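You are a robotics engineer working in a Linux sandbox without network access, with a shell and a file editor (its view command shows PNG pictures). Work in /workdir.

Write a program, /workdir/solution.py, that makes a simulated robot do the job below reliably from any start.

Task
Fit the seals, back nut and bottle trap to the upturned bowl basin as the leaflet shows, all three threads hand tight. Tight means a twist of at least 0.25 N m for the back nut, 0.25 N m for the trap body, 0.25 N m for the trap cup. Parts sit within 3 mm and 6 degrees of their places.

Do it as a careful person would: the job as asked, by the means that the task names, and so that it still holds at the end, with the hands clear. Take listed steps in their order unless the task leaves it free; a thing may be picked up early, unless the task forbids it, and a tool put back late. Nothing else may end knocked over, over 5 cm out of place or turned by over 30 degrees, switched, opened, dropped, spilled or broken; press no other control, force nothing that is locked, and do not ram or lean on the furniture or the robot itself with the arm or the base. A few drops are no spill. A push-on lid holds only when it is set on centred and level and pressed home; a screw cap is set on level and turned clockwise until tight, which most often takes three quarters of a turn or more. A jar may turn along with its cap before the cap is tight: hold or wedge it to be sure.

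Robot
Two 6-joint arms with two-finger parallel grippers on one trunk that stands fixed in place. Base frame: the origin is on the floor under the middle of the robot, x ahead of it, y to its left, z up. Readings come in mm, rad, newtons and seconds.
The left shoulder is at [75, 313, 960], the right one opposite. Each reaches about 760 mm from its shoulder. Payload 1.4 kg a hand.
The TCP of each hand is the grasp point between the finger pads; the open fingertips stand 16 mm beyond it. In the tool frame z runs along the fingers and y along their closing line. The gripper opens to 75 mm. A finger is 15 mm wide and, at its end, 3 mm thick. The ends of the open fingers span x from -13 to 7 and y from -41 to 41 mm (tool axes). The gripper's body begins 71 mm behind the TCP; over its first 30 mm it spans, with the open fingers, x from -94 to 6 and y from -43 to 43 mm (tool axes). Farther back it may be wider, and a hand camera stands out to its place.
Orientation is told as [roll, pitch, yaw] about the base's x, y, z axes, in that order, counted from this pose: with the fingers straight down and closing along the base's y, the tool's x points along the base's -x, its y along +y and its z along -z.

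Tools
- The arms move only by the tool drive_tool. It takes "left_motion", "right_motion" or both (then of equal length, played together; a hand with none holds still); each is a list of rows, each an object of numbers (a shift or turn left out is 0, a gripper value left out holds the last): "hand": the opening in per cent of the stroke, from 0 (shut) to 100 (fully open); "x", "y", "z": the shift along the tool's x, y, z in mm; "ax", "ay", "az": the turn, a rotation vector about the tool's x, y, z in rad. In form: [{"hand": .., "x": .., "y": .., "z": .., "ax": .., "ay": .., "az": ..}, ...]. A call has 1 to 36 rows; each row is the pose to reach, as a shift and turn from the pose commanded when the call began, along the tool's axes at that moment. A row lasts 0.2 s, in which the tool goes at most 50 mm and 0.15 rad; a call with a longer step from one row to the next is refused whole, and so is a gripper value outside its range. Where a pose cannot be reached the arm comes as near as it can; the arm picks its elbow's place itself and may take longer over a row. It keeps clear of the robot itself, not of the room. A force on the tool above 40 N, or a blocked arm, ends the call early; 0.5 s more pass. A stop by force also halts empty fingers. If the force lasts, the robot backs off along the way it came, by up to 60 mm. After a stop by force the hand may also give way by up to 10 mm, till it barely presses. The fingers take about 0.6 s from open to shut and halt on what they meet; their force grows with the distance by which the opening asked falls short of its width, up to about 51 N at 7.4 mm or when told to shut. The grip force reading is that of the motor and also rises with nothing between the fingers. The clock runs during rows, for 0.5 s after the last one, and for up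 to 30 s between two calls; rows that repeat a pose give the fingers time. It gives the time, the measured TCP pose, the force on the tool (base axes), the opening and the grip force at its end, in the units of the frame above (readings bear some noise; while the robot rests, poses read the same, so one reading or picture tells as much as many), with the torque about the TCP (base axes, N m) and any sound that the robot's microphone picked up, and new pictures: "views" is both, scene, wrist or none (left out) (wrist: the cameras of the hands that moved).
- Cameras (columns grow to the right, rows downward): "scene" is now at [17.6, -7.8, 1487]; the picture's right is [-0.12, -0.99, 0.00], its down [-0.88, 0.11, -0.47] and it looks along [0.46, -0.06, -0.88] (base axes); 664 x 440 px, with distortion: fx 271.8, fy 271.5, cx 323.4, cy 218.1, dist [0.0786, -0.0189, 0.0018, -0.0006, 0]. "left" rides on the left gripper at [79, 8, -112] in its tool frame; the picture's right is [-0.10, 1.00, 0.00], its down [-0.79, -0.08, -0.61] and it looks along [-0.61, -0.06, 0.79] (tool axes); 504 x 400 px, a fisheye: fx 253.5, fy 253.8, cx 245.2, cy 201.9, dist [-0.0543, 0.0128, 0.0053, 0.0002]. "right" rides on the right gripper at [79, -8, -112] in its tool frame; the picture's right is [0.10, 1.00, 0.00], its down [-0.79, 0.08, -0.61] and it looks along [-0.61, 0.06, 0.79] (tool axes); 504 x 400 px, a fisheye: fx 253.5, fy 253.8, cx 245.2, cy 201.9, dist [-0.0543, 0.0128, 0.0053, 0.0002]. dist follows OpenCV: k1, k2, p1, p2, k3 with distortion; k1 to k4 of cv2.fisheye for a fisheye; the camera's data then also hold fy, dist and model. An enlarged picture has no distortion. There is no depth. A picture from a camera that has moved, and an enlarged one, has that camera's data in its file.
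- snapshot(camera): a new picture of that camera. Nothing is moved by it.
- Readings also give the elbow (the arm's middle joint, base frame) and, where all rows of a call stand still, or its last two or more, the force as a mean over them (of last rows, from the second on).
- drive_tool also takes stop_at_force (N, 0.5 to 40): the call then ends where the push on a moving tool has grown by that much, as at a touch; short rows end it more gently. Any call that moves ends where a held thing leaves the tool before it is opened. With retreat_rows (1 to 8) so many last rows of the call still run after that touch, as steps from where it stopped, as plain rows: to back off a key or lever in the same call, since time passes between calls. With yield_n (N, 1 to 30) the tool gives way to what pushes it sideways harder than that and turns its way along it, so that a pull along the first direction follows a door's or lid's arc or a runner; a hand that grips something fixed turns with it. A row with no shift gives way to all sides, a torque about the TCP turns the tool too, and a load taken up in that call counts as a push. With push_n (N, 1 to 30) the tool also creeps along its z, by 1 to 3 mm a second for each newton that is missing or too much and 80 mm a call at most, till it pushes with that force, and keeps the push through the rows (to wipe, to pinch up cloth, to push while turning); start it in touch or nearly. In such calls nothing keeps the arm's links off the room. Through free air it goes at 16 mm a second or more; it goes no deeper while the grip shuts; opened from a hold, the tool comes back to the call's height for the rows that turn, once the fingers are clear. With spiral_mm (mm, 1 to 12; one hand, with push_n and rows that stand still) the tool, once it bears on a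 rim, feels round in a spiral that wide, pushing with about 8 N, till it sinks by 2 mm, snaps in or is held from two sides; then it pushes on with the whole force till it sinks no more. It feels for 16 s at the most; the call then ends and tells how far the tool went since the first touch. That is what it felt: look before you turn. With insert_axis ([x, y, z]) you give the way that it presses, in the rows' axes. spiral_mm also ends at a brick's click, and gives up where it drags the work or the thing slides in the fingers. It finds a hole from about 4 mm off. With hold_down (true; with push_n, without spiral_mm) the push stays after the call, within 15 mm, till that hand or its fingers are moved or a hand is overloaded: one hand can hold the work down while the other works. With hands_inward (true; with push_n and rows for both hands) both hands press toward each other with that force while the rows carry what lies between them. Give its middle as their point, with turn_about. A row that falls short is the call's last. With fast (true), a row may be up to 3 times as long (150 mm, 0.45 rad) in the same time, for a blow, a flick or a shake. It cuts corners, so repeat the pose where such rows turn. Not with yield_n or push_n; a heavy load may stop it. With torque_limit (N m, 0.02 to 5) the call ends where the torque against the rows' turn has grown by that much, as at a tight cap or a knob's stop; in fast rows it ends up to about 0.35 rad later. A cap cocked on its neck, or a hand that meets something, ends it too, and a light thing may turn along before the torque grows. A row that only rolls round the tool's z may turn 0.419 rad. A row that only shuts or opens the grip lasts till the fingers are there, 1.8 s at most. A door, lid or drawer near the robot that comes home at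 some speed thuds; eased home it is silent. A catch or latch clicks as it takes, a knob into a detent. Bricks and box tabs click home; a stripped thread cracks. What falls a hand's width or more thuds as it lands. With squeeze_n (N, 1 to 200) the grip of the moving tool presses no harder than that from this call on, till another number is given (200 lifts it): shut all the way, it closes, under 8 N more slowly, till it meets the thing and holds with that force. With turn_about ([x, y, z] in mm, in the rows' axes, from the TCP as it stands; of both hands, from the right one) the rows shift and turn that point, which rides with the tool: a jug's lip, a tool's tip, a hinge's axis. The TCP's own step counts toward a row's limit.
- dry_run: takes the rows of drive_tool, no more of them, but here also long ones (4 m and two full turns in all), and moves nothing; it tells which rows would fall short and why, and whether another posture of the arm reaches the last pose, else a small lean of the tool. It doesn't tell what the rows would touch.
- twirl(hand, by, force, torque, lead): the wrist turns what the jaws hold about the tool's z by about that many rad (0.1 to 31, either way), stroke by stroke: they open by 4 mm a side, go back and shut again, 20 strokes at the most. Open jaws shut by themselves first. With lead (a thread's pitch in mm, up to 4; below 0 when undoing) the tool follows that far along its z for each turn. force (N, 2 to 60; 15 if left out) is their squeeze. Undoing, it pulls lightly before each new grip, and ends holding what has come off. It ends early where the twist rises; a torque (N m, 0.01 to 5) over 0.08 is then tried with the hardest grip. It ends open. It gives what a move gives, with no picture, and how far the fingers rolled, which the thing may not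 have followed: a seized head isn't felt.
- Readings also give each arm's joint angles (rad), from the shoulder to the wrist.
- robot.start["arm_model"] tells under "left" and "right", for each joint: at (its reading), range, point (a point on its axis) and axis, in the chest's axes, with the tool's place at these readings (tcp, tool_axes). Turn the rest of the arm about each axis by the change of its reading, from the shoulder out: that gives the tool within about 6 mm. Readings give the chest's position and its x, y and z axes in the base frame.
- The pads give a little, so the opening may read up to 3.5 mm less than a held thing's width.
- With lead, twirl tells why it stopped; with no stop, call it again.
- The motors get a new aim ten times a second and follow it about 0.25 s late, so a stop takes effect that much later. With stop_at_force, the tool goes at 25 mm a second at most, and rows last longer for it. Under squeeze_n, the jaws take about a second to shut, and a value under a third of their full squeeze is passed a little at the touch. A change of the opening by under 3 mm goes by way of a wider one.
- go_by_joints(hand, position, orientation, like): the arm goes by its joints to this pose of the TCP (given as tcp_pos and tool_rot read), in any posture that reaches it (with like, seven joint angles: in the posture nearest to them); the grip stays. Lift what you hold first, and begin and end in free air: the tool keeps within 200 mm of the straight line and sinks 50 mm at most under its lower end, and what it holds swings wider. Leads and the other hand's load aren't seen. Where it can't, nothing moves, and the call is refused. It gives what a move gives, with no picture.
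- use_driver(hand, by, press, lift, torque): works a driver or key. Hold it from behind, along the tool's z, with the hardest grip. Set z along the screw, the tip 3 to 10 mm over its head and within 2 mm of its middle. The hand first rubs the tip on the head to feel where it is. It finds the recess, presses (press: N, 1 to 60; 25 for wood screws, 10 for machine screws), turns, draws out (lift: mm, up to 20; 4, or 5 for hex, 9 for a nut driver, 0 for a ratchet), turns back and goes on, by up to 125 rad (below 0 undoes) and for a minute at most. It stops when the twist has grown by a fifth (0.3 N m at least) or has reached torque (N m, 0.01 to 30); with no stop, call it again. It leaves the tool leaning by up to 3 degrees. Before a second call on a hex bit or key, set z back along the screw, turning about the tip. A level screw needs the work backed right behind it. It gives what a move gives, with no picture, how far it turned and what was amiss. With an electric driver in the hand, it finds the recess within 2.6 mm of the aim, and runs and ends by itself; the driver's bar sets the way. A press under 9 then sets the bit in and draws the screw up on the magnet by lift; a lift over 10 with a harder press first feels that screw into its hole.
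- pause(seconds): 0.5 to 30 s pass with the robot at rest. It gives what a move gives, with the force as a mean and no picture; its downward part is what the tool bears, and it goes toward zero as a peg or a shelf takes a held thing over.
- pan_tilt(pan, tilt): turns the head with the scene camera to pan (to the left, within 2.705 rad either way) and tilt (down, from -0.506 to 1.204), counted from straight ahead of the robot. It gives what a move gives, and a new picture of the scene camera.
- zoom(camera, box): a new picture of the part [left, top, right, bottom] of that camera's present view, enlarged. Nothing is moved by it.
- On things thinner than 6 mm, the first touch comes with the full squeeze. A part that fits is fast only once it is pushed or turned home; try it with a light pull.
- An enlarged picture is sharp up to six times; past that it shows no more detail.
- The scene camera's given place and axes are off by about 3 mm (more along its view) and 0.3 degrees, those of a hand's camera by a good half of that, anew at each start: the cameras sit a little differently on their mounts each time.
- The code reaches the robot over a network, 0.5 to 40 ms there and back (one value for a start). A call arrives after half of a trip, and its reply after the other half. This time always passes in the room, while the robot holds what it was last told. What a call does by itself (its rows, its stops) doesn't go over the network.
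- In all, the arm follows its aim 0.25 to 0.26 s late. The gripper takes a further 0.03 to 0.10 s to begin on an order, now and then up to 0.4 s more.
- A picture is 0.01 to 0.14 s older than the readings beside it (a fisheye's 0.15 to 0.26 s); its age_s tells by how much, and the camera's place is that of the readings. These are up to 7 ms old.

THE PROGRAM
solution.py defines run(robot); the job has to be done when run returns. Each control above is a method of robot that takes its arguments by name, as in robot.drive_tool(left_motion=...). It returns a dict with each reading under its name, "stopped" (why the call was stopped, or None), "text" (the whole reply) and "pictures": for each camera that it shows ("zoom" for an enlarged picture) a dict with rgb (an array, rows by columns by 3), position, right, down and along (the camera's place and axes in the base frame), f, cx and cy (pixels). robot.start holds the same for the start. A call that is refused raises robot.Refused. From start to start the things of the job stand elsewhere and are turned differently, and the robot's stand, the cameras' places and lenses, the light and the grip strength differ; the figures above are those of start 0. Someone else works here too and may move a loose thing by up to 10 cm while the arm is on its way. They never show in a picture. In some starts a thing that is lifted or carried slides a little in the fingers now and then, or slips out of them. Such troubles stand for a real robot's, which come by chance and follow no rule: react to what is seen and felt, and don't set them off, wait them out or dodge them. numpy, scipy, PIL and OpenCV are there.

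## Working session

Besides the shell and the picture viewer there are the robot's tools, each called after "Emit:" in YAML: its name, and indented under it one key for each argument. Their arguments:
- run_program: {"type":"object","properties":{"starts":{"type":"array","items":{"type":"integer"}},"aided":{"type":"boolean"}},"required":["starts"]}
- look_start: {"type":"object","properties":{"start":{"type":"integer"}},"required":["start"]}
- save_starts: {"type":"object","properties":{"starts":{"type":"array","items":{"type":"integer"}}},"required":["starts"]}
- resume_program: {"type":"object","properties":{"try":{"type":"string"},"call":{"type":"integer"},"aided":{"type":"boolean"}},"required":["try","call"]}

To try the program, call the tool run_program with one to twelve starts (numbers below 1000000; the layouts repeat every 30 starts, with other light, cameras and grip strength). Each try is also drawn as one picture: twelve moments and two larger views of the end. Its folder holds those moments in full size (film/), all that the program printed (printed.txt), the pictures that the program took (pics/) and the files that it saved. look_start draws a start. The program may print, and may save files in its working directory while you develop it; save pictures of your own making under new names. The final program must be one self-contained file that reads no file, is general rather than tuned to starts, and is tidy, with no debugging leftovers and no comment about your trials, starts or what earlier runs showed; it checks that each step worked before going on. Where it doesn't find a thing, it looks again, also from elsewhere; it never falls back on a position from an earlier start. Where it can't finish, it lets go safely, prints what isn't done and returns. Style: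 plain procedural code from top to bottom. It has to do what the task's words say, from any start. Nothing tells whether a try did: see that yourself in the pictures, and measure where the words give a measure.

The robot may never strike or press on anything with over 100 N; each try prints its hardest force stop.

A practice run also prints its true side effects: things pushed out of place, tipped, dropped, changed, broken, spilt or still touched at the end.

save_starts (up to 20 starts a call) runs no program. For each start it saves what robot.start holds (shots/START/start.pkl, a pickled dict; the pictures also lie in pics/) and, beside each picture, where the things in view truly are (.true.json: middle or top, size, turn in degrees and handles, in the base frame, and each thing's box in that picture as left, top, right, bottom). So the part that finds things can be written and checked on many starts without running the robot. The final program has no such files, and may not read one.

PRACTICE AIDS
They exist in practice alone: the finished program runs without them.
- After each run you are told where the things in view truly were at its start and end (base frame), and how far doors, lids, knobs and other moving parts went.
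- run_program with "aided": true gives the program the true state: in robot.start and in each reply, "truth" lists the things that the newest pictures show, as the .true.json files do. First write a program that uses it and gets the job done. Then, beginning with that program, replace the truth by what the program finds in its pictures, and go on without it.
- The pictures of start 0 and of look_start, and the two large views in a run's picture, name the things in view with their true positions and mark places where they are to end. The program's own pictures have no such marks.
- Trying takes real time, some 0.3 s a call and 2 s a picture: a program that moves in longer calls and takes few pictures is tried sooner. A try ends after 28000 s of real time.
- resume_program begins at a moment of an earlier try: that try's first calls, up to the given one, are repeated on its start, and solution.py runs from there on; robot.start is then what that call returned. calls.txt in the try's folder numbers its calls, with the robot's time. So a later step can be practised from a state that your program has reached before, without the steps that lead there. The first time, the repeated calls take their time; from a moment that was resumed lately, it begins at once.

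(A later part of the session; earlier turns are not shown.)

Emit:
run_program:
  starts: [3000,3001,3002,3003,3004,3005,3006,3007,3008,3009,3010,3011]

```text
start 3000: the program ran to its end; ended at 1152 s after 601 calls; force stops 0; side effects: none; picture: runs/045_start3000/film.png
truly, at the start (base frame, mm): thick seal middle [587.0, 323.0, 729.0], turned 126.0 degrees; slip washer middle [470.0, 298.0, 742.0], turned -93.0 degrees; stepped washer middle [465.0, 223.0, 745.0], turned -93.0 degrees; dip tube middle [515.0, -248.0, 756.0], turned 88.0 degrees; cup seal middle [461.0, 148.0, 742.0], turned -93.0 degrees; back nut middle [639.0, 197.0, 731.0], turned 86.0 degrees; trap body middle [376.0, -239.0, 758.0], turned -27.0 degrees; trap cup middle [466.0, -437.0, 751.0], turned 5.0 degrees; washer board middle [465.0, 223.0, 732.0], turned -93.0 degrees; bowl basin middle [535.0, -50.0, 782.0], turned -90.0 degrees
truly, at the end (base frame, mm): thick seal middle [534.0, -50.0, 803.0], turned 84.0 degrees; slip washer middle [534.0, -51.0, 810.0], turned -85.0 degrees; stepped washer middle [534.0, -50.0, 837.0], turned -74.0 degrees; dip tube middle [535.0, -52.0, 892.0], turned 106.0 degrees; cup seal middle [534.0, -50.0, 883.0], turned -107.0 degrees; back nut middle [534.0, -50.0, 818.0], turned 41.0 degrees; trap body middle [536.0, -44.0, 864.0], turned -17.0 degrees; trap cup middle [534.0, -50.0, 911.0], turned 45.0 degrees
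The back nut is down, at a twist of 0.56 N m.
The trap body is down, at a twist of 0.54 N m.
The trap cup is down, at a twist of 0.48 N m.
All parts are seen in their seats, and all three threads were felt to be tight.

start 3001: the program ran to its end; ended at 1263 s after 641 calls; force stops 0; side effects: none; picture: runs/045_start3001/film.png
truly, at the start (base frame, mm): thick seal middle [693.0, 251.0, 729.0], turned 141.0 degrees; slip washer middle [438.0, 249.0, 742.0], turned -80.0 degrees; stepped washer middle [451.0, 175.0, 745.0], turned -80.0 degrees; dip tube middle [648.0, -455.0, 756.0], turned -11.0 degrees; cup seal middle [464.0, 102.0, 742.0], turned -80.0 degrees; back nut middle [355.0, -138.0, 731.0], turned -86.0 degrees; trap body middle [461.0, -448.0, 758.0], turned 115.0 degrees; trap cup middle [578.0, -390.0, 751.0], turned -117.0 degrees; washer board middle [451.0, 175.0, 732.0], turned -80.0 degrees
truly, at the end (base frame, mm): thick seal middle [535.0, -150.0, 803.0], turned 104.0 degrees; slip washer middle [534.0, -150.0, 810.0], turned -86.0 degrees; stepped washer middle [534.0, -150.0, 837.0], turned -121.0 degrees; dip tube middle [535.0, -151.0, 892.0], turned 16.0 degrees; cup seal middle [534.0, -150.0, 883.0], turned -119.0 degrees; back nut middle [535.0, -150.0, 818.0], turned -77.0 degrees; trap body middle [541.0, -150.0, 864.0], turned -84.0 degrees; trap cup middle [535.0, -150.0, 911.0], turned -101.0 degrees
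The back nut is down, at a twist of 0.45 N m.
Trouble at the step fit (trap body): stopped in row 12 (right hand): the held thing left the tool; the commanded pose is now the measured one.
The trap body is down, at a twist of 0.50 N m.
The trap cup is down, at a twist of 0.52 N m.
All parts are seen in their seats, and all three threads were felt to be tight.

start 3002: the program ran to its end; ended at 1186 s after 631 calls; force stops 0; side effects: none; picture: runs/045_start3002/film.png
truly, at the start (base frame, mm): thick seal middle [550.0, 207.0, 729.0], turned 109.0 degrees; slip washer middle [435.0, 193.0, 742.0], turned -96.0 degrees; stepped washer middle [427.0, 118.0, 745.0], turned -96.0 degrees; dip tube middle [491.0, -416.0, 756.0], turned -31.0 degrees; cup seal middle [419.0, 43.0, 742.0], turned -96.0 degrees; back nut middle [597.0, 13.0, 731.0], turned -120.0 degrees; trap body middle [488.0, -611.0, 758.0], turned 56.0 degrees; trap cup middle [751.0, -444.0, 751.0], turned 53.0 degrees; washer board middle [427.0, 118.0, 732.0], turned -96.0 degrees
truly, at the end (base frame, mm): thick seal middle [535.0, -200.0, 803.0], turned 48.0 degrees; slip washer middle [533.0, -200.0, 810.0], turned -136.0 degrees; stepped washer middle [534.0, -200.0, 837.0], turned -137.0 degrees; dip tube middle [535.0, -200.0, 892.0], turned -4.0 degrees; cup seal middle [534.0, -200.0, 883.0], turned -128.0 degrees; back nut middle [534.0, -200.0, 818.0], turned -149.0 degrees; trap body middle [528.0, -201.0, 864.0], turned 101.0 degrees; trap cup middle [534.0, -200.0, 911.0], turned 61.0 degrees
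The back nut is down, at a twist of 0.58 N m.
The trap body is down, at a twist of 0.44 N m.
The trap cup is down, at a twist of 0.45 N m.
All parts are seen in their seats, and all three threads were felt to be tight.

start 3003: the program ran to its end; ended at 1195 s after 656 calls; force stops 0; side effects: none; picture: runs/045_start3003/film.png
truly, at the start (base frame, mm): thick seal middle [363.0, 267.0, 729.0], turned 111.0 degrees; slip washer middle [493.0, 230.0, 742.0], turned -90.0 degrees; stepped washer middle [493.0, 155.0, 745.0], turned -90.0 degrees; dip tube middle [531.0, -361.0, 756.0], turned -78.0 degrees; cup seal middle [492.0, 80.0, 742.0], turned -90.0 degrees; back nut middle [623.0, 81.0, 731.0], turned -108.0 degrees; trap body middle [607.0, -295.0, 758.0], turned -173.0 degrees; trap cup middle [463.0, -281.0, 751.0], turned 127.0 degrees; washer board middle [493.0, 155.0, 732.0], turned -90.0 degrees; bowl basin middle [535.0, -100.0, 782.0], turned -90.0 degrees
truly, at the end (base frame, mm): thick seal middle [534.0, -101.0, 803.0], turned 111.0 degrees; slip washer middle [534.0, -101.0, 810.0], turned -85.0 degrees; stepped washer middle [534.0, -101.0, 837.0], turned -124.0 degrees; dip tube middle [535.0, -101.0, 892.0], turned -51.0 degrees; cup seal middle [534.0, -100.0, 883.0], turned -116.0 degrees; back nut middle [535.0, -100.0, 818.0], turned -138.0 degrees; trap body middle [536.0, -106.0, 864.0], turned -163.0 degrees; trap cup middle [535.0, -100.0, 911.0], turned 136.0 degrees
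The back nut is down, at a twist of 0.60 N m.
The trap body is down, at a twist of 0.72 N m.
The trap cup is down, at a twist of 0.69 N m.
All parts are seen in their seats, and all three threads were felt to be tight.

start 3004: the program ran to its end; ended at 1230 s after 666 calls; force stops 0; side effects: none; picture: runs/045_start3004/film.png
truly, at the start (base frame, mm): thick seal middle [613.0, 222.0, 729.0], turned 76.0 degrees; slip washer middle [390.0, 255.0, 742.0], turned -53.0 degrees; stepped washer middle [436.0, 195.0, 745.0], turned -53.0 degrees; dip tube middle [546.0, -258.0, 756.0], turned 0.0 degrees; cup seal middle [481.0, 136.0, 742.0], turned -53.0 degrees; back nut middle [632.0, 125.0, 731.0], turned -50.0 degrees; trap body middle [484.0, -354.0, 758.0], turned -1.0 degrees; trap cup middle [350.0, -338.0, 751.0], turned 154.0 degrees; washer board middle [436.0, 195.0, 732.0], turned -53.0 degrees; bowl basin middle [535.0, -100.0, 782.0], turned -90.0 degrees
truly, at the end (base frame, mm): thick seal middle [534.0, -101.0, 803.0], turned 54.0 degrees; slip washer middle [534.0, -101.0, 810.0], turned -84.0 degrees; stepped washer middle [534.0, -100.0, 837.0], turned -72.0 degrees; dip tube middle [535.0, -101.0, 892.0], turned -41.0 degrees; cup seal middle [535.0, -100.0, 883.0], turned -35.0 degrees; back nut middle [535.0, -100.0, 818.0], turned -80.0 degrees; trap body middle [532.0, -95.0, 864.0], turned 25.0 degrees; trap cup middle [535.0, -100.0, 911.0], turned -174.0 degrees
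The back nut is down, at a twist of 0.58 N m.
The trap body is down, at a twist of 0.68 N m.
The trap cup is down, at a twist of 0.48 N m.
All parts are seen in their seats, and all three threads were felt to be tight.

start 3005: the program ran to its end; ended at 1186 s after 646 calls; force stops 0; side effects: none; picture: runs/045_start3005/film.png
truly, at the start (base frame, mm): thick seal middle [631.0, 121.0, 729.0], turned -105.0 degrees; slip washer middle [482.0, 308.0, 742.0], turned -106.0 degrees; stepped washer middle [462.0, 236.0, 745.0], turned -106.0 degrees; dip tube middle [426.0, -408.0, 756.0], turned -120.0 degrees; cup seal middle [442.0, 163.0, 742.0], turned -106.0 degrees; back nut middle [695.0, 235.0, 731.0], turned -53.0 degrees; trap body middle [527.0, -301.0, 758.0], turned -173.0 degrees; trap cup middle [393.0, -306.0, 751.0], turned 68.0 degrees; washer board middle [462.0, 236.0, 732.0], turned -106.0 degrees; bowl basin middle [535.0, -100.0, 782.0], turned -90.0 degrees
truly, at the end (base frame, mm): thick seal middle [533.0, -100.0, 803.0], turned -165.0 degrees; slip washer middle [533.0, -101.0, 810.0], turned -86.0 degrees; stepped washer middle [533.0, -101.0, 837.0], turned -137.0 degrees; dip tube middle [534.0, -101.0, 892.0], turned -83.0 degrees; cup seal middle [534.0, -100.0, 883.0], turned -119.0 degrees; back nut middle [534.0, -100.0, 818.0], turned -82.0 degrees; trap body middle [536.0, -106.0, 864.0], turned -158.0 degrees; trap cup middle [534.0, -100.0, 911.0], turned 77.0 degrees; washer board middle [462.0, 236.0, 732.0], turned -106.0 degrees
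The back nut is down, at a twist of 1.02 N m.
The trap body is down, at a twist of 0.45 N m.
Trouble at the step fit (trap cup): stopped in row 8 (right hand): the held thing left the tool; the commanded pose is now the measured one.
The trap cup is down, at a twist of 0.61 N m.
All parts are seen in their seats, and all three threads were felt to be tight.

start 3006: the program ran to its end; ended at 1272 s after 661 calls; force stops 0; side effects: none; picture: runs/045_start3006/film.png
truly, at the start (base frame, mm): thick seal middle [647.0, 118.0, 729.0], turned 129.0 degrees; slip washer middle [467.0, 194.0, 742.0], turned -93.0 degrees; stepped washer middle [463.0, 119.0, 745.0], turned -93.0 degrees; dip tube middle [437.0, -342.0, 756.0], turned -98.0 degrees; cup seal middle [459.0, 45.0, 742.0], turned -93.0 degrees; back nut middle [562.0, 218.0, 731.0], turned 82.0 degrees; trap body middle [428.0, -545.0, 758.0], turned -10.0 degrees; trap cup middle [678.0, -361.0, 751.0], turned 64.0 degrees; bowl basin middle [585.0, -150.0, 782.0], turned -90.0 degrees; washer board middle [463.0, 119.0, 732.0], turned -93.0 degrees
truly, at the end (base frame, mm): thick seal middle [585.0, -150.0, 803.0], turned 118.0 degrees; slip washer middle [584.0, -150.0, 810.0], turned -126.0 degrees; stepped washer middle [584.0, -150.0, 837.0], turned -124.0 degrees; dip tube middle [584.0, -151.0, 892.0], turned -72.0 degrees; cup seal middle [585.0, -150.0, 883.0], turned -120.0 degrees; back nut middle [585.0, -150.0, 818.0], turned 43.0 degrees; trap body middle [582.0, -145.0, 864.0], turned 29.0 degrees; trap cup middle [585.0, -150.0, 911.0], turned 81.0 degrees
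The back nut is down, at a twist of 0.49 N m.
The trap body is down, at a twist of 0.46 N m.
The trap cup is down, at a twist of 0.70 N m.
All parts are seen in their seats, and all three threads were felt to be tight.

start 3007: the program ran to its end; ended at 1203 s after 642 calls; force stops 0; side effects: none; picture: runs/045_start3007/film.png
truly, at the start (base frame, mm): thick seal middle [674.0, 319.0, 729.0], turned 10.0 degrees; slip washer middle [469.0, 308.0, 742.0], turned -86.0 degrees; stepped washer middle [473.0, 233.0, 745.0], turned -86.0 degrees; dip tube middle [364.0, -259.0, 756.0], turned 67.0 degrees; cup seal middle [478.0, 158.0, 742.0], turned -86.0 degrees; back nut middle [376.0, 229.0, 731.0], turned 11.0 degrees; trap body middle [578.0, -234.0, 758.0], turned 170.0 degrees; trap cup middle [571.0, -371.0, 751.0], turned -106.0 degrees; washer board middle [473.0, 233.0, 732.0], turned -86.0 degrees; bowl basin middle [535.0, -50.0, 782.0], turned -90.0 degrees
truly, at the end (base frame, mm): thick seal middle [535.0, -51.0, 803.0], turned -30.0 degrees; slip washer middle [535.0, -51.0, 810.0], turned -86.0 degrees; stepped washer middle [534.0, -50.0, 837.0], turned -78.0 degrees; dip tube middle [534.0, -51.0, 892.0], turned 86.0 degrees; cup seal middle [534.0, -51.0, 883.0], turned -107.0 degrees; back nut middle [535.0, -50.0, 818.0], turned -17.0 degrees; trap body middle [535.0, -57.0, 864.0], turned -179.0 degrees; trap cup middle [535.0, -50.0, 911.0], turned -77.0 degrees
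The back nut is down, at a twist of 0.55 N m.
The trap body is down, at a twist of 0.59 N m.
The trap cup is down, at a twist of 0.42 N m.
All parts are seen in their seats, and all three threads were felt to be tight.

start 3008: the program ran to its end; ended at 1292 s after 711 calls; force stops 0; side effects: none; picture: runs/045_start3008/film.png
truly, at the start (base frame, mm): thick seal middle [715.0, 174.0, 729.0], turned -74.0 degrees; slip washer middle [575.0, 309.0, 742.0], turned -103.0 degrees; stepped washer middle [558.0, 236.0, 745.0], turned -103.0 degrees; dip tube middle [438.0, -467.0, 756.0], turned 45.0 degrees; cup seal middle [541.0, 162.0, 742.0], turned -103.0 degrees; back nut middle [438.0, 223.0, 731.0], turned -127.0 degrees; trap body middle [479.0, -330.0, 758.0], turned 71.0 degrees; trap cup middle [621.0, -327.0, 751.0], turned -42.0 degrees
truly, at the end (base frame, mm): thick seal middle [585.0, -100.0, 803.0], turned -145.0 degrees; slip washer middle [584.0, -100.0, 810.0], turned -87.0 degrees; dip tube middle [585.0, -101.0, 892.0], turned 84.0 degrees; cup seal middle [585.0, -100.0, 883.0], turned -117.0 degrees; back nut middle [585.0, -100.0, 818.0], turned 162.0 degrees; trap body middle [578.0, -99.0, 864.0], turned 81.0 degrees; trap cup middle [585.0, -100.0, 911.0], turned -23.0 degrees
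The back nut is down, at a twist of 0.57 N m.
The trap body is down, at a twist of 0.51 N m.
Trouble at the step fit (trap cup): it isn't where it lay.
The trap cup is down, at a twist of 0.52 N m.
All parts are seen in their seats, and all three threads were felt to be tight.

start 3009: the program ran to its end; ended at 1103 s after 568 calls; force stops 0; side effects: none; picture: runs/045_start3009/film.png
truly, at the start (base frame, mm): thick seal middle [373.0, 169.0, 729.0], turned -126.0 degrees; slip washer middle [489.0, 153.0, 742.0], turned -89.0 degrees; stepped washer middle [491.0, 78.0, 745.0], turned -89.0 degrees; dip tube middle [507.0, -568.0, 756.0], turned 143.0 degrees; cup seal middle [492.0, 3.0, 742.0], turned -89.0 degrees; back nut middle [614.0, 79.0, 731.0], turned -143.0 degrees; trap body middle [355.0, -216.0, 758.0], turned 115.0 degrees; trap cup middle [578.0, -478.0, 751.0], turned -13.0 degrees; bowl basin middle [535.0, -200.0, 782.0], turned -90.0 degrees; washer board middle [491.0, 78.0, 732.0], turned -89.0 degrees
truly, at the end (base frame, mm): thick seal middle [535.0, -200.0, 803.0], turned -177.0 degrees; slip washer middle [534.0, -200.0, 810.0], turned -135.0 degrees; stepped washer middle [535.0, -200.0, 837.0], turned -129.0 degrees; dip tube middle [535.0, -200.0, 892.0], turned 179.0 degrees; cup seal middle [535.0, -200.0, 883.0], turned -129.0 degrees; back nut middle [535.0, -200.0, 818.0], turned -89.0 degrees; trap body middle [529.0, -201.0, 864.0], turned 94.0 degrees; trap cup middle [535.0, -200.0, 911.0], turned 5.0 degrees
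The back nut is down, at a twist of 0.63 N m.
The trap body is down, at a twist of 0.47 N m.
The trap cup is down, at a twist of 0.53 N m.
All parts are seen in their seats, and all three threads were felt to be tight.

start 3010: the program ran to its end; ended at 1194 s after 638 calls; force stops 0; side effects: none; picture: runs/045_start3010/film.png
truly, at the start (base frame, mm): thick seal middle [557.0, 237.0, 729.0], turned -32.0 degrees; slip washer middle [364.0, 186.0, 742.0], turned -84.0 degrees; stepped washer middle [372.0, 112.0, 745.0], turned -84.0 degrees; dip tube middle [566.0, -576.0, 756.0], turned -81.0 degrees; cup seal middle [380.0, 37.0, 742.0], turned -84.0 degrees; back nut middle [669.0, 86.0, 731.0], turned 125.0 degrees; trap body middle [541.0, -482.0, 758.0], turned 88.0 degrees; trap cup middle [637.0, -430.0, 751.0], turned 104.0 degrees; washer board middle [372.0, 112.0, 732.0], turned -84.0 degrees
truly, at the end (base frame, mm): thick seal middle [535.0, -151.0, 803.0], turned -74.0 degrees; slip washer middle [534.0, -150.0, 810.0], turned -125.0 degrees; stepped washer middle [534.0, -150.0, 837.0], turned -128.0 degrees; dip tube middle [536.0, -150.0, 892.0], turned -34.0 degrees; cup seal middle [535.0, -150.0, 883.0], turned -118.0 degrees; back nut middle [535.0, -150.0, 818.0], turned 101.0 degrees; trap body middle [529.0, -153.0, 864.0], turned 117.0 degrees; trap cup middle [535.0, -150.0, 911.0], turned 122.0 degrees
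The back nut is down, at a twist of 0.48 N m.
The trap body is down, at a twist of 0.48 N m.
The trap cup is down, at a twist of 0.64 N m.
All parts are seen in their seats, and all three threads were felt to be tight.

start 3011: the program ran to its end; ended at 1203 s after 631 calls; force stops 0; side effects: none; picture: runs/045_start3011/film.png
truly, at the start (base frame, mm): thick seal middle [541.0, 290.0, 729.0], turned 5.0 degrees; slip washer middle [423.0, 129.0, 742.0], turned -84.0 degrees; stepped washer middle [430.0, 54.0, 745.0], turned -84.0 degrees; dip tube middle [459.0, -481.0, 756.0], turned 158.0 degrees; cup seal middle [437.0, -20.0, 742.0], turned -84.0 degrees; back nut middle [677.0, 207.0, 731.0], turned 101.0 degrees; trap body middle [524.0, -373.0, 758.0], turned -111.0 degrees; trap cup middle [622.0, -389.0, 751.0], turned 131.0 degrees; washer board middle [430.0, 54.0, 732.0], turned -84.0 degrees; bowl basin middle [535.0, -200.0, 782.0], turned -90.0 degrees
truly, at the end (base frame, mm): thick seal middle [535.0, -200.0, 803.0], turned -45.0 degrees; slip washer middle [534.0, -200.0, 810.0], turned -136.0 degrees; stepped washer middle [534.0, -201.0, 837.0], turned -135.0 degrees; dip tube middle [535.0, -200.0, 892.0], turned -173.0 degrees; cup seal middle [534.0, -200.0, 883.0], turned -127.0 degrees; back nut middle [535.0, -200.0, 818.0], turned 31.0 degrees; trap body middle [540.0, -204.0, 864.0], turned -121.0 degrees; trap cup middle [535.0, -200.0, 911.0], turned 142.0 degrees
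The back nut is down, at a twist of 0.70 N m.
The trap body is down, at a twist of 0.63 N m.
The trap cup is down, at a twist of 0.58 N m.
All parts are seen in their seats, and all three threads were felt to be tight.
```

View /workdir/runs/045_start3001/film.png

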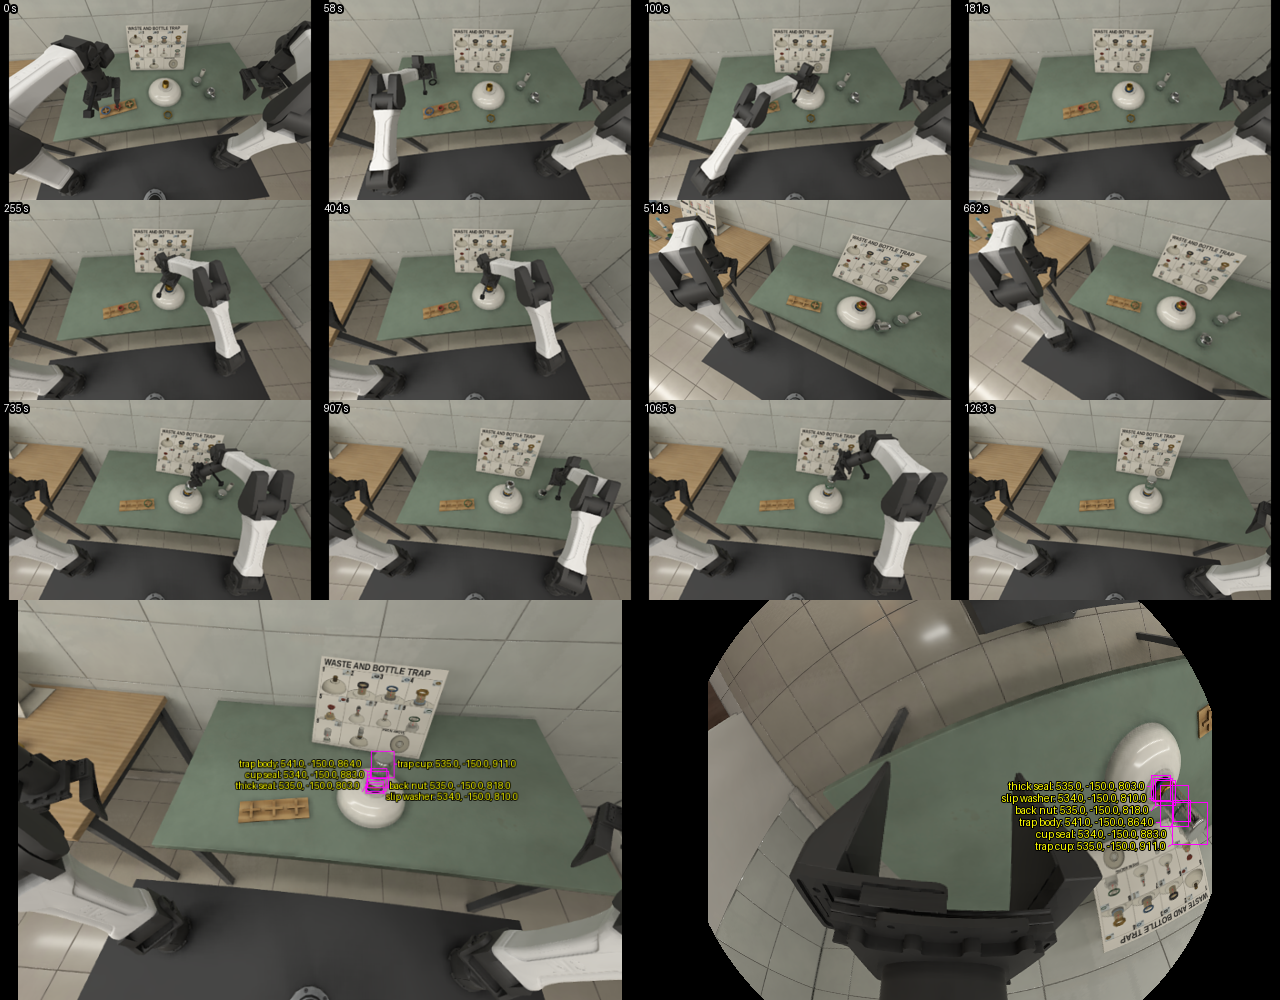

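```bash
cd /workdir; mkdir -p dev/bak25; cp dev/p[0-9]_*.py solution.py dev/bak25/; grep -v '^\s*\(note\|say\)(' dev/p8_job.py | sed -n 330,600p
```

```text
        entry = frame(aside) @ carrying_pose(arm, stack, mouth, tilt, bearing)
        if room_at(arm, entry) < -1:
            raise RuntimeError("it has swung too far in the fingers")
        goal = tool_at(arm, shoulder_arc(arm, joints_at(arm, entry), [-hover])[0])
        miss = gap(tool_now(arm) @ arm["hold"], goal @ arm["hold"])
        if length(miss[:3] * [1, 1, 0.3]) < 0.5 + 0.12 * attempt and length(miss[3:5]) < 1.5 * DEG:
            break
        settle(arm, goal, 0.4, arm["hold"][:3, 3])
    return stack


def put_on(arm, world, tilt, bearing):
    """Thread the held part onto the stack and let it go once it is seen to be down.

    A slanting hand yields outward when the part meets resistance, which jams a flat part on the near side of the
    thread and frees it on the far side; so flat parts are kept inward.
    """
    name, top = arm["load"], stack_top(world)
    mouth, rest, lowest = FITS[name]
    outward, flat = turn(z=bearing)[:, 0], name in RINGS
    travel(arm, world, carrying_pose(arm, world["basin"], top + 22, tilt, bearing))
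    world["at stack"] = name
    stack = learn(arm, *see_load_and_stack(arm, world, world["basin"], 9), world["basin"][:3, 3], (1.2, 1.2, 1.2))
    above, near = (carrying_pose(arm, stack, height, tilt, bearing) for height in (top + 11, mouth + 5))
    drive(arm, line(arm, above, 5) + line(arm, near, 5, above))
    settle(arm, near, 0.6, arm["hold"][:3, 3])
    entered = False
    for aside in (0, 0, -0.9, 0.9, -1.6, 1.6):
        if not entered:
            stack = line_up(arm, world, stack, outward * (aside - 0.6 * flat), tilt, bearing)
            follow(arm, shoulder_arc(arm, joints_now(arm), [2, 4, 6, 8]))
        floor = max(rest + (2 if name in SLIDING else -1.5), lowest - apply(inverse(arm["hold"]), (7, 0, 16))[2])
        sink(arm, stack, max(floor, mouth - 9) if name in SLIDING else floor, 4.5 if entered else 3.0, -outward * flat)
        if name in SLIDING:
            sink(arm, stack, floor, 0.0, -outward)
        stack = see_load_and_stack(arm, world, stack, 5)[0]
        placing = inverse(stack) @ tool_now(arm) @ arm["hold"]
        entered = length(placing[:2, 3]) < min(3.0, 2 * (mouth - 1.2 - placing[2, 3]))
        down = placing[2, 3] < max(max(rest, floor) + 2.5, (mouth - 8) * (name in SLIDING))
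        if entered and down and lean(placing) < 5 * DEG:
            let_go(arm)
            return
        goal = carrying_pose(arm, stack, placing[2, 3] + 1 if entered else mouth + 4, tilt, bearing)
        follow(arm, line(arm, goal, 3), rest=not entered)
    raise RuntimeError("it won't go onto the stack")


def hover_over_stack(arm, world, tilt, bearing, height):
    travel(arm, world, tool_for(apply(world["basin"], UP * (height + 22)), bearing, tilt))


def check_seat(arm, world, name, tilt, bearing):
    """Look whether a part that was let go over the stack sits in its place, and put it on anew if it hangs there."""
    shape, rest, top = SHAPES[name], FITS[name][1], stack_top(world)
    hover_over_stack(arm, world, tilt, bearing, max(top, rest + shape["height"]))
    stack, placing, sureness = see_fitted(arm, world, name, frame(UP * rest), world["basin"], 8)
    if sureness > 0.5 and abs(placing[2, 3] - rest) < 2.5:
        placing[2, 3] = rest
        world["fitted"][name] = placing
        return True
    guess = stack @ frame(UP * (top + rest) / 2)
    picture = hand_picture(arm, apply(guess, UP * shape["height"] / 2), 65 + shape["height"] / 3)
    seen, quality, _ = locate(picture, [(shape, frame())], guess, (top - rest) / 2 + 8, 24 * DEG,
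                              fingers(arm) + stack_things(world, stack), 30 * DEG if shape["flats"] else 0.0)
    if quality < 0.5:
        world["at stack"] = None
        raise RuntimeError("it is neither seen on the table nor on the stack")
    tips = max(seen[2, 3] + GRIPS[name][1], stack[2, 3] + FITS[name][2])
    grasp(arm, name, seen, tool_for([*seen[:2, 3], tips], bearing, tilt))
    put_on(arm, world, tilt, bearing)
    return False


def fit(world, name):
    """Bring a part to its seat on the stack, by way of the table if no one grip reaches both places."""
    fitting = ways_to_fit(world, name)
    if not fitting:
        raise RuntimeError("neither arm reaches the top of the basin")
    if world["at stack"] == name or name not in world["loose"]:
        (hand, tilt), (_, onto) = max(fitting.items(), key=lambda way: way[1][0])
        arm = take_over(world, hand)
    else:
        for _ in range(3 if name in RINGS else 0):
            if max(ways_to_take(world, name, TABLE_POSTURES).values())[0] < 0.05:
                easy, *plan = plan_pull(world, name)
                if easy > 0:
                    pull_nearer(world, name, *plan)
        limits = [max(ways.values())[0] - 0.08 for ways in (fitting, ways_to_take(world, name, TABLE_POSTURES))]
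        if plan_move(world, name, fitting)[0] < min(0.2, *limits):
            hand, tilt, bearing, spot, onto = plan_relay(world, name, fitting)
            arm = take_over(world, hand)
            pick(arm, world, name, tilt, bearing)
            set_down(arm, world, spot, tilt, onto)
        easy, hand, tilt, bearing, onto = plan_move(world, name, fitting, busy_hand(world))
        if easy < -0.15:
            raise RuntimeError("neither arm can bring it to the basin")
        arm = take_over(world, hand)
        pick(arm, world, name, tilt, bearing)
        put_on(arm, world, tilt, onto)
    if not any(check_seat(arm, world, name, tilt, onto) for _ in range(3)):
        raise RuntimeError("it won't stay in its seat")


# ---------------------------------------------------------------- turning a thread

TIGHT_TWIST = 0.42


def turn_held(arm, centre, angle, press, **options):
    """Screw a gripped part clockwise about its axis, which passes centre (tool axes); gives the last twist (N m)."""
    start = tool_now(arm)
    angles = np.linspace(0, angle, int(angle / (5 * DEG)) + 2)[1:]
    path = [raised(spun(start, apply(start, centre), -turned), -LEAD * turned) for turned in angles]
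    if follow(arm, [joints_at(arm, pose) for pose in path], -UP * press, **options)[0]:
        return math.inf
    return arm["reply"][arm["hand"] + "_ft_torque"][2]


def stroke(arm, centre, last, slack, press):
    """Turn a gripped part to the bearing last: by slack in one go, then in small steps.

    Gives the twist (N m) beyond the arm's own friction once the part is tight, else None.
    """
    angle = min(slack, wrapped(heading(tool_now(arm)) - last))
    if angle > 8 * DEG:
        twist = turn_held(arm, centre, angle, press, torque_limit=0.6)
        arm["idle twists"].append(min(twist, 0.4))
    twists = []
    while wrapped(heading(tool_now(arm)) - last) > 5 * DEG and len(twists) < 30:
        twists.append(turn_held(arm, centre, 6 * DEG, press) - np.median(arm["idle twists"]))
        if twists[-1] > TIGHT_TWIST or (len(twists) > 3 and min(twists[-4:]) > 0.75 * TIGHT_TWIST):
            return twists[-1]
    return None


def tighten(world, name):
    """Screw a part down stroke by stroke until the twist rises, and see that it has come down all the way."""
    hand, tilt, first, last = plan_strokes(world, name, busy_hand(world))
    arm, placing, home = take_over(world, hand), world["fitted"][name], FITS[name][1] - THREAD_LENGTH
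    hover_over_stack(arm, world, tilt, first, stack_top(world))
    stack, lowest, turned, press, tight = world["basin"], placing[2, 3], 0.0, 1.0, None
    for count in range(70):
        if count < 2 or count % 4 == 1 or tight:
            stack, seen, sureness = see_fitted(arm, world, name, placing, stack, 4 if count else 8)
            if sureness > 0.5:
                press = 2.5 if seen[2, 3] > lowest + 1.2 else 1.0
                placing = world["fitted"][name] = frame(UP * max(seen[2, 3], lowest - 0.4), seen[:3, :3])
            if tight:
                break
        point = apply(stack, UP * (placing[2, 3] + GRIPS[name][1]))
        if count:
            settle(arm, tool_for(point, begin, tilt), 1.5)
            shut(arm, name, 60)
            before, centre = heading(tool_now(arm)), apply(inverse(tool_now(arm)), point) * [1, 0, 1]
            tight = stroke(arm, centre, last, (min(lowest, placing[2, 3]) - home) / LEAD - 70 * DEG, press)
            after = heading(tool_now(arm))
            turned += wrapped(before - after)
            lowest, height = (max(home, z - wrapped(before - after) * LEAD) for z in (lowest, placing[2, 3]))
            placing = world["fitted"][name] = frame(UP * height, turn(z=after + 30 * DEG - heading(stack)))
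            let_go(arm)
        begin = first
        if SHAPES[name]["flats"]:
            begin += wrapped(heading(stack @ placing) + 50 * DEG - first, 60 * DEG) - 20 * DEG
        if turned > 1.7 * THREAD_LENGTH / LEAD:
            break
        if not count:
            above = tool_for(apply(stack, UP * (stack_top(world) + 15)), begin, tilt)
            drive(arm, line(arm, above, 8) + line(arm, tool_for(point, begin, tilt), 8, above))
        elif not tight:
            bearings = np.linspace(after, begin, int(abs(begin - after) / (6.5 * DEG)) + 2)[1:]
            drive(arm, [joints_at(arm, tool_for(point, bearing, tilt)) for bearing in bearings])
    if not tight:
        raise RuntimeError("it turns without getting tight")
    if placing[2, 3] > home + 1.8:
        raise RuntimeError("it is stuck before it is down")
    placing[2, 3] = home
    print(f"The {name} is down, at a twist of {tight:.2f} N m.")


# ---------------------------------------------------------------- the job

# Head pans for the survey before each attempt at a step.
PANS = [(-0.1, 0.25, -0.45), (0.1, -0.35, 0.45), (-0.25, 0.3, -0.6), (0.0, 0.5, -0.5), (-0.15, 0.2, -0.4),
        (0.05, -0.3, 0.35), (-0.2, 0.4, -0.55)]


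def withdraw(world):
    """Stand down whatever a hand holds, open the fingers and take the arms away from the table."""
    for arm in world["arms"].values():
        anchor_aim(arm)
        if arm["load"] and grips(arm, arm["load"]):
            tilt = np.clip(math.atan2(-arm["hold"][0, 2], -arm["hold"][2, 2]), -20 * DEG, 50 * DEG)
            arm["hold"][:3, :3] = tool_for(np.zeros(3), 0.0, tilt)[:3, :3].T
            for spot in free_spots(world, arm["load"], tool_now(arm)[:3, 3] - [80, 0, 0]):
                easy, bearing = way_to_set_down(world, arm["load"], (arm["hand"], tilt), spot)
                if easy > 0.3:
                    set_down(arm, world, spot, tilt, bearing)
                    break
        if not arm["parked"]:
            let_go(arm)
            park(arm, world)


def take_stock(robot, world, pans, suspect):
    """Clear the hands away and survey the table; stand the suspect part up if it has fallen over."""
    if suspect in RINGS or suspect == world["at stack"]:
        suspect = None
    for _ in range(6):
        withdraw(world)
        survey(robot, world, pans, suspect)
        form = next((form for form in world["loose"] if part_of(form) == suspect), None)
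        if form and form not in ("trap body", "dip tube"):
            form = look_closer(world, form)
        if form in (None, suspect):
            return
        turn_over(world, form)
    raise RuntimeError("it won't stand up")


def run(robot):
    world = {"arms": {hand: new_arm(robot, hand) for hand in ARM_FOOT}, "fitted": {}, "loose": {}, "at stack": None,
             "ribs": 0.0, "board": np.zeros((0, 4)), "shunned": None}
    steps = [(calibrate, "right"), (calibrate, "left")]
    steps += [(work, name) for name in ORDER for work in (fit, tighten) if work is fit or name in THREADED]
    failures = 0
    for arm in world["arms"].values():
        with contextlib.suppress(RuntimeError):
            anchor_aim(arm)
            drive(arm, line(arm, tool_for(*PARKED[arm["hand"]], 0.0), 45), grip=OPEN)
    while steps and failures < len(PANS):
        work, name = steps[0]
        try:
            if failures or "basin" not in world:
                take_stock(robot, world, PANS[failures], name)
            work(world, name)
            steps, failures, world["shunned"] = steps[1:], 0, None
        except (RuntimeError, ValueError, robot.Refused) as trouble:
            print(f"Trouble at the step {work.__name__} ({name}): {trouble}.")
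            failures += 1
            world["shunned"] = busy_hand(world) if failures > 1 else None
    for _ in range(3):
        with contextlib.suppress(RuntimeError, robot.Refused):
            withdraw(world)
    if steps:
        print("Not done: " + ", ".join(f"{work.__name__} ({name})" for work, name in steps) + ".")
    else:
        print("All parts are seen in their seats, and all three threads were felt to be tight.")
```

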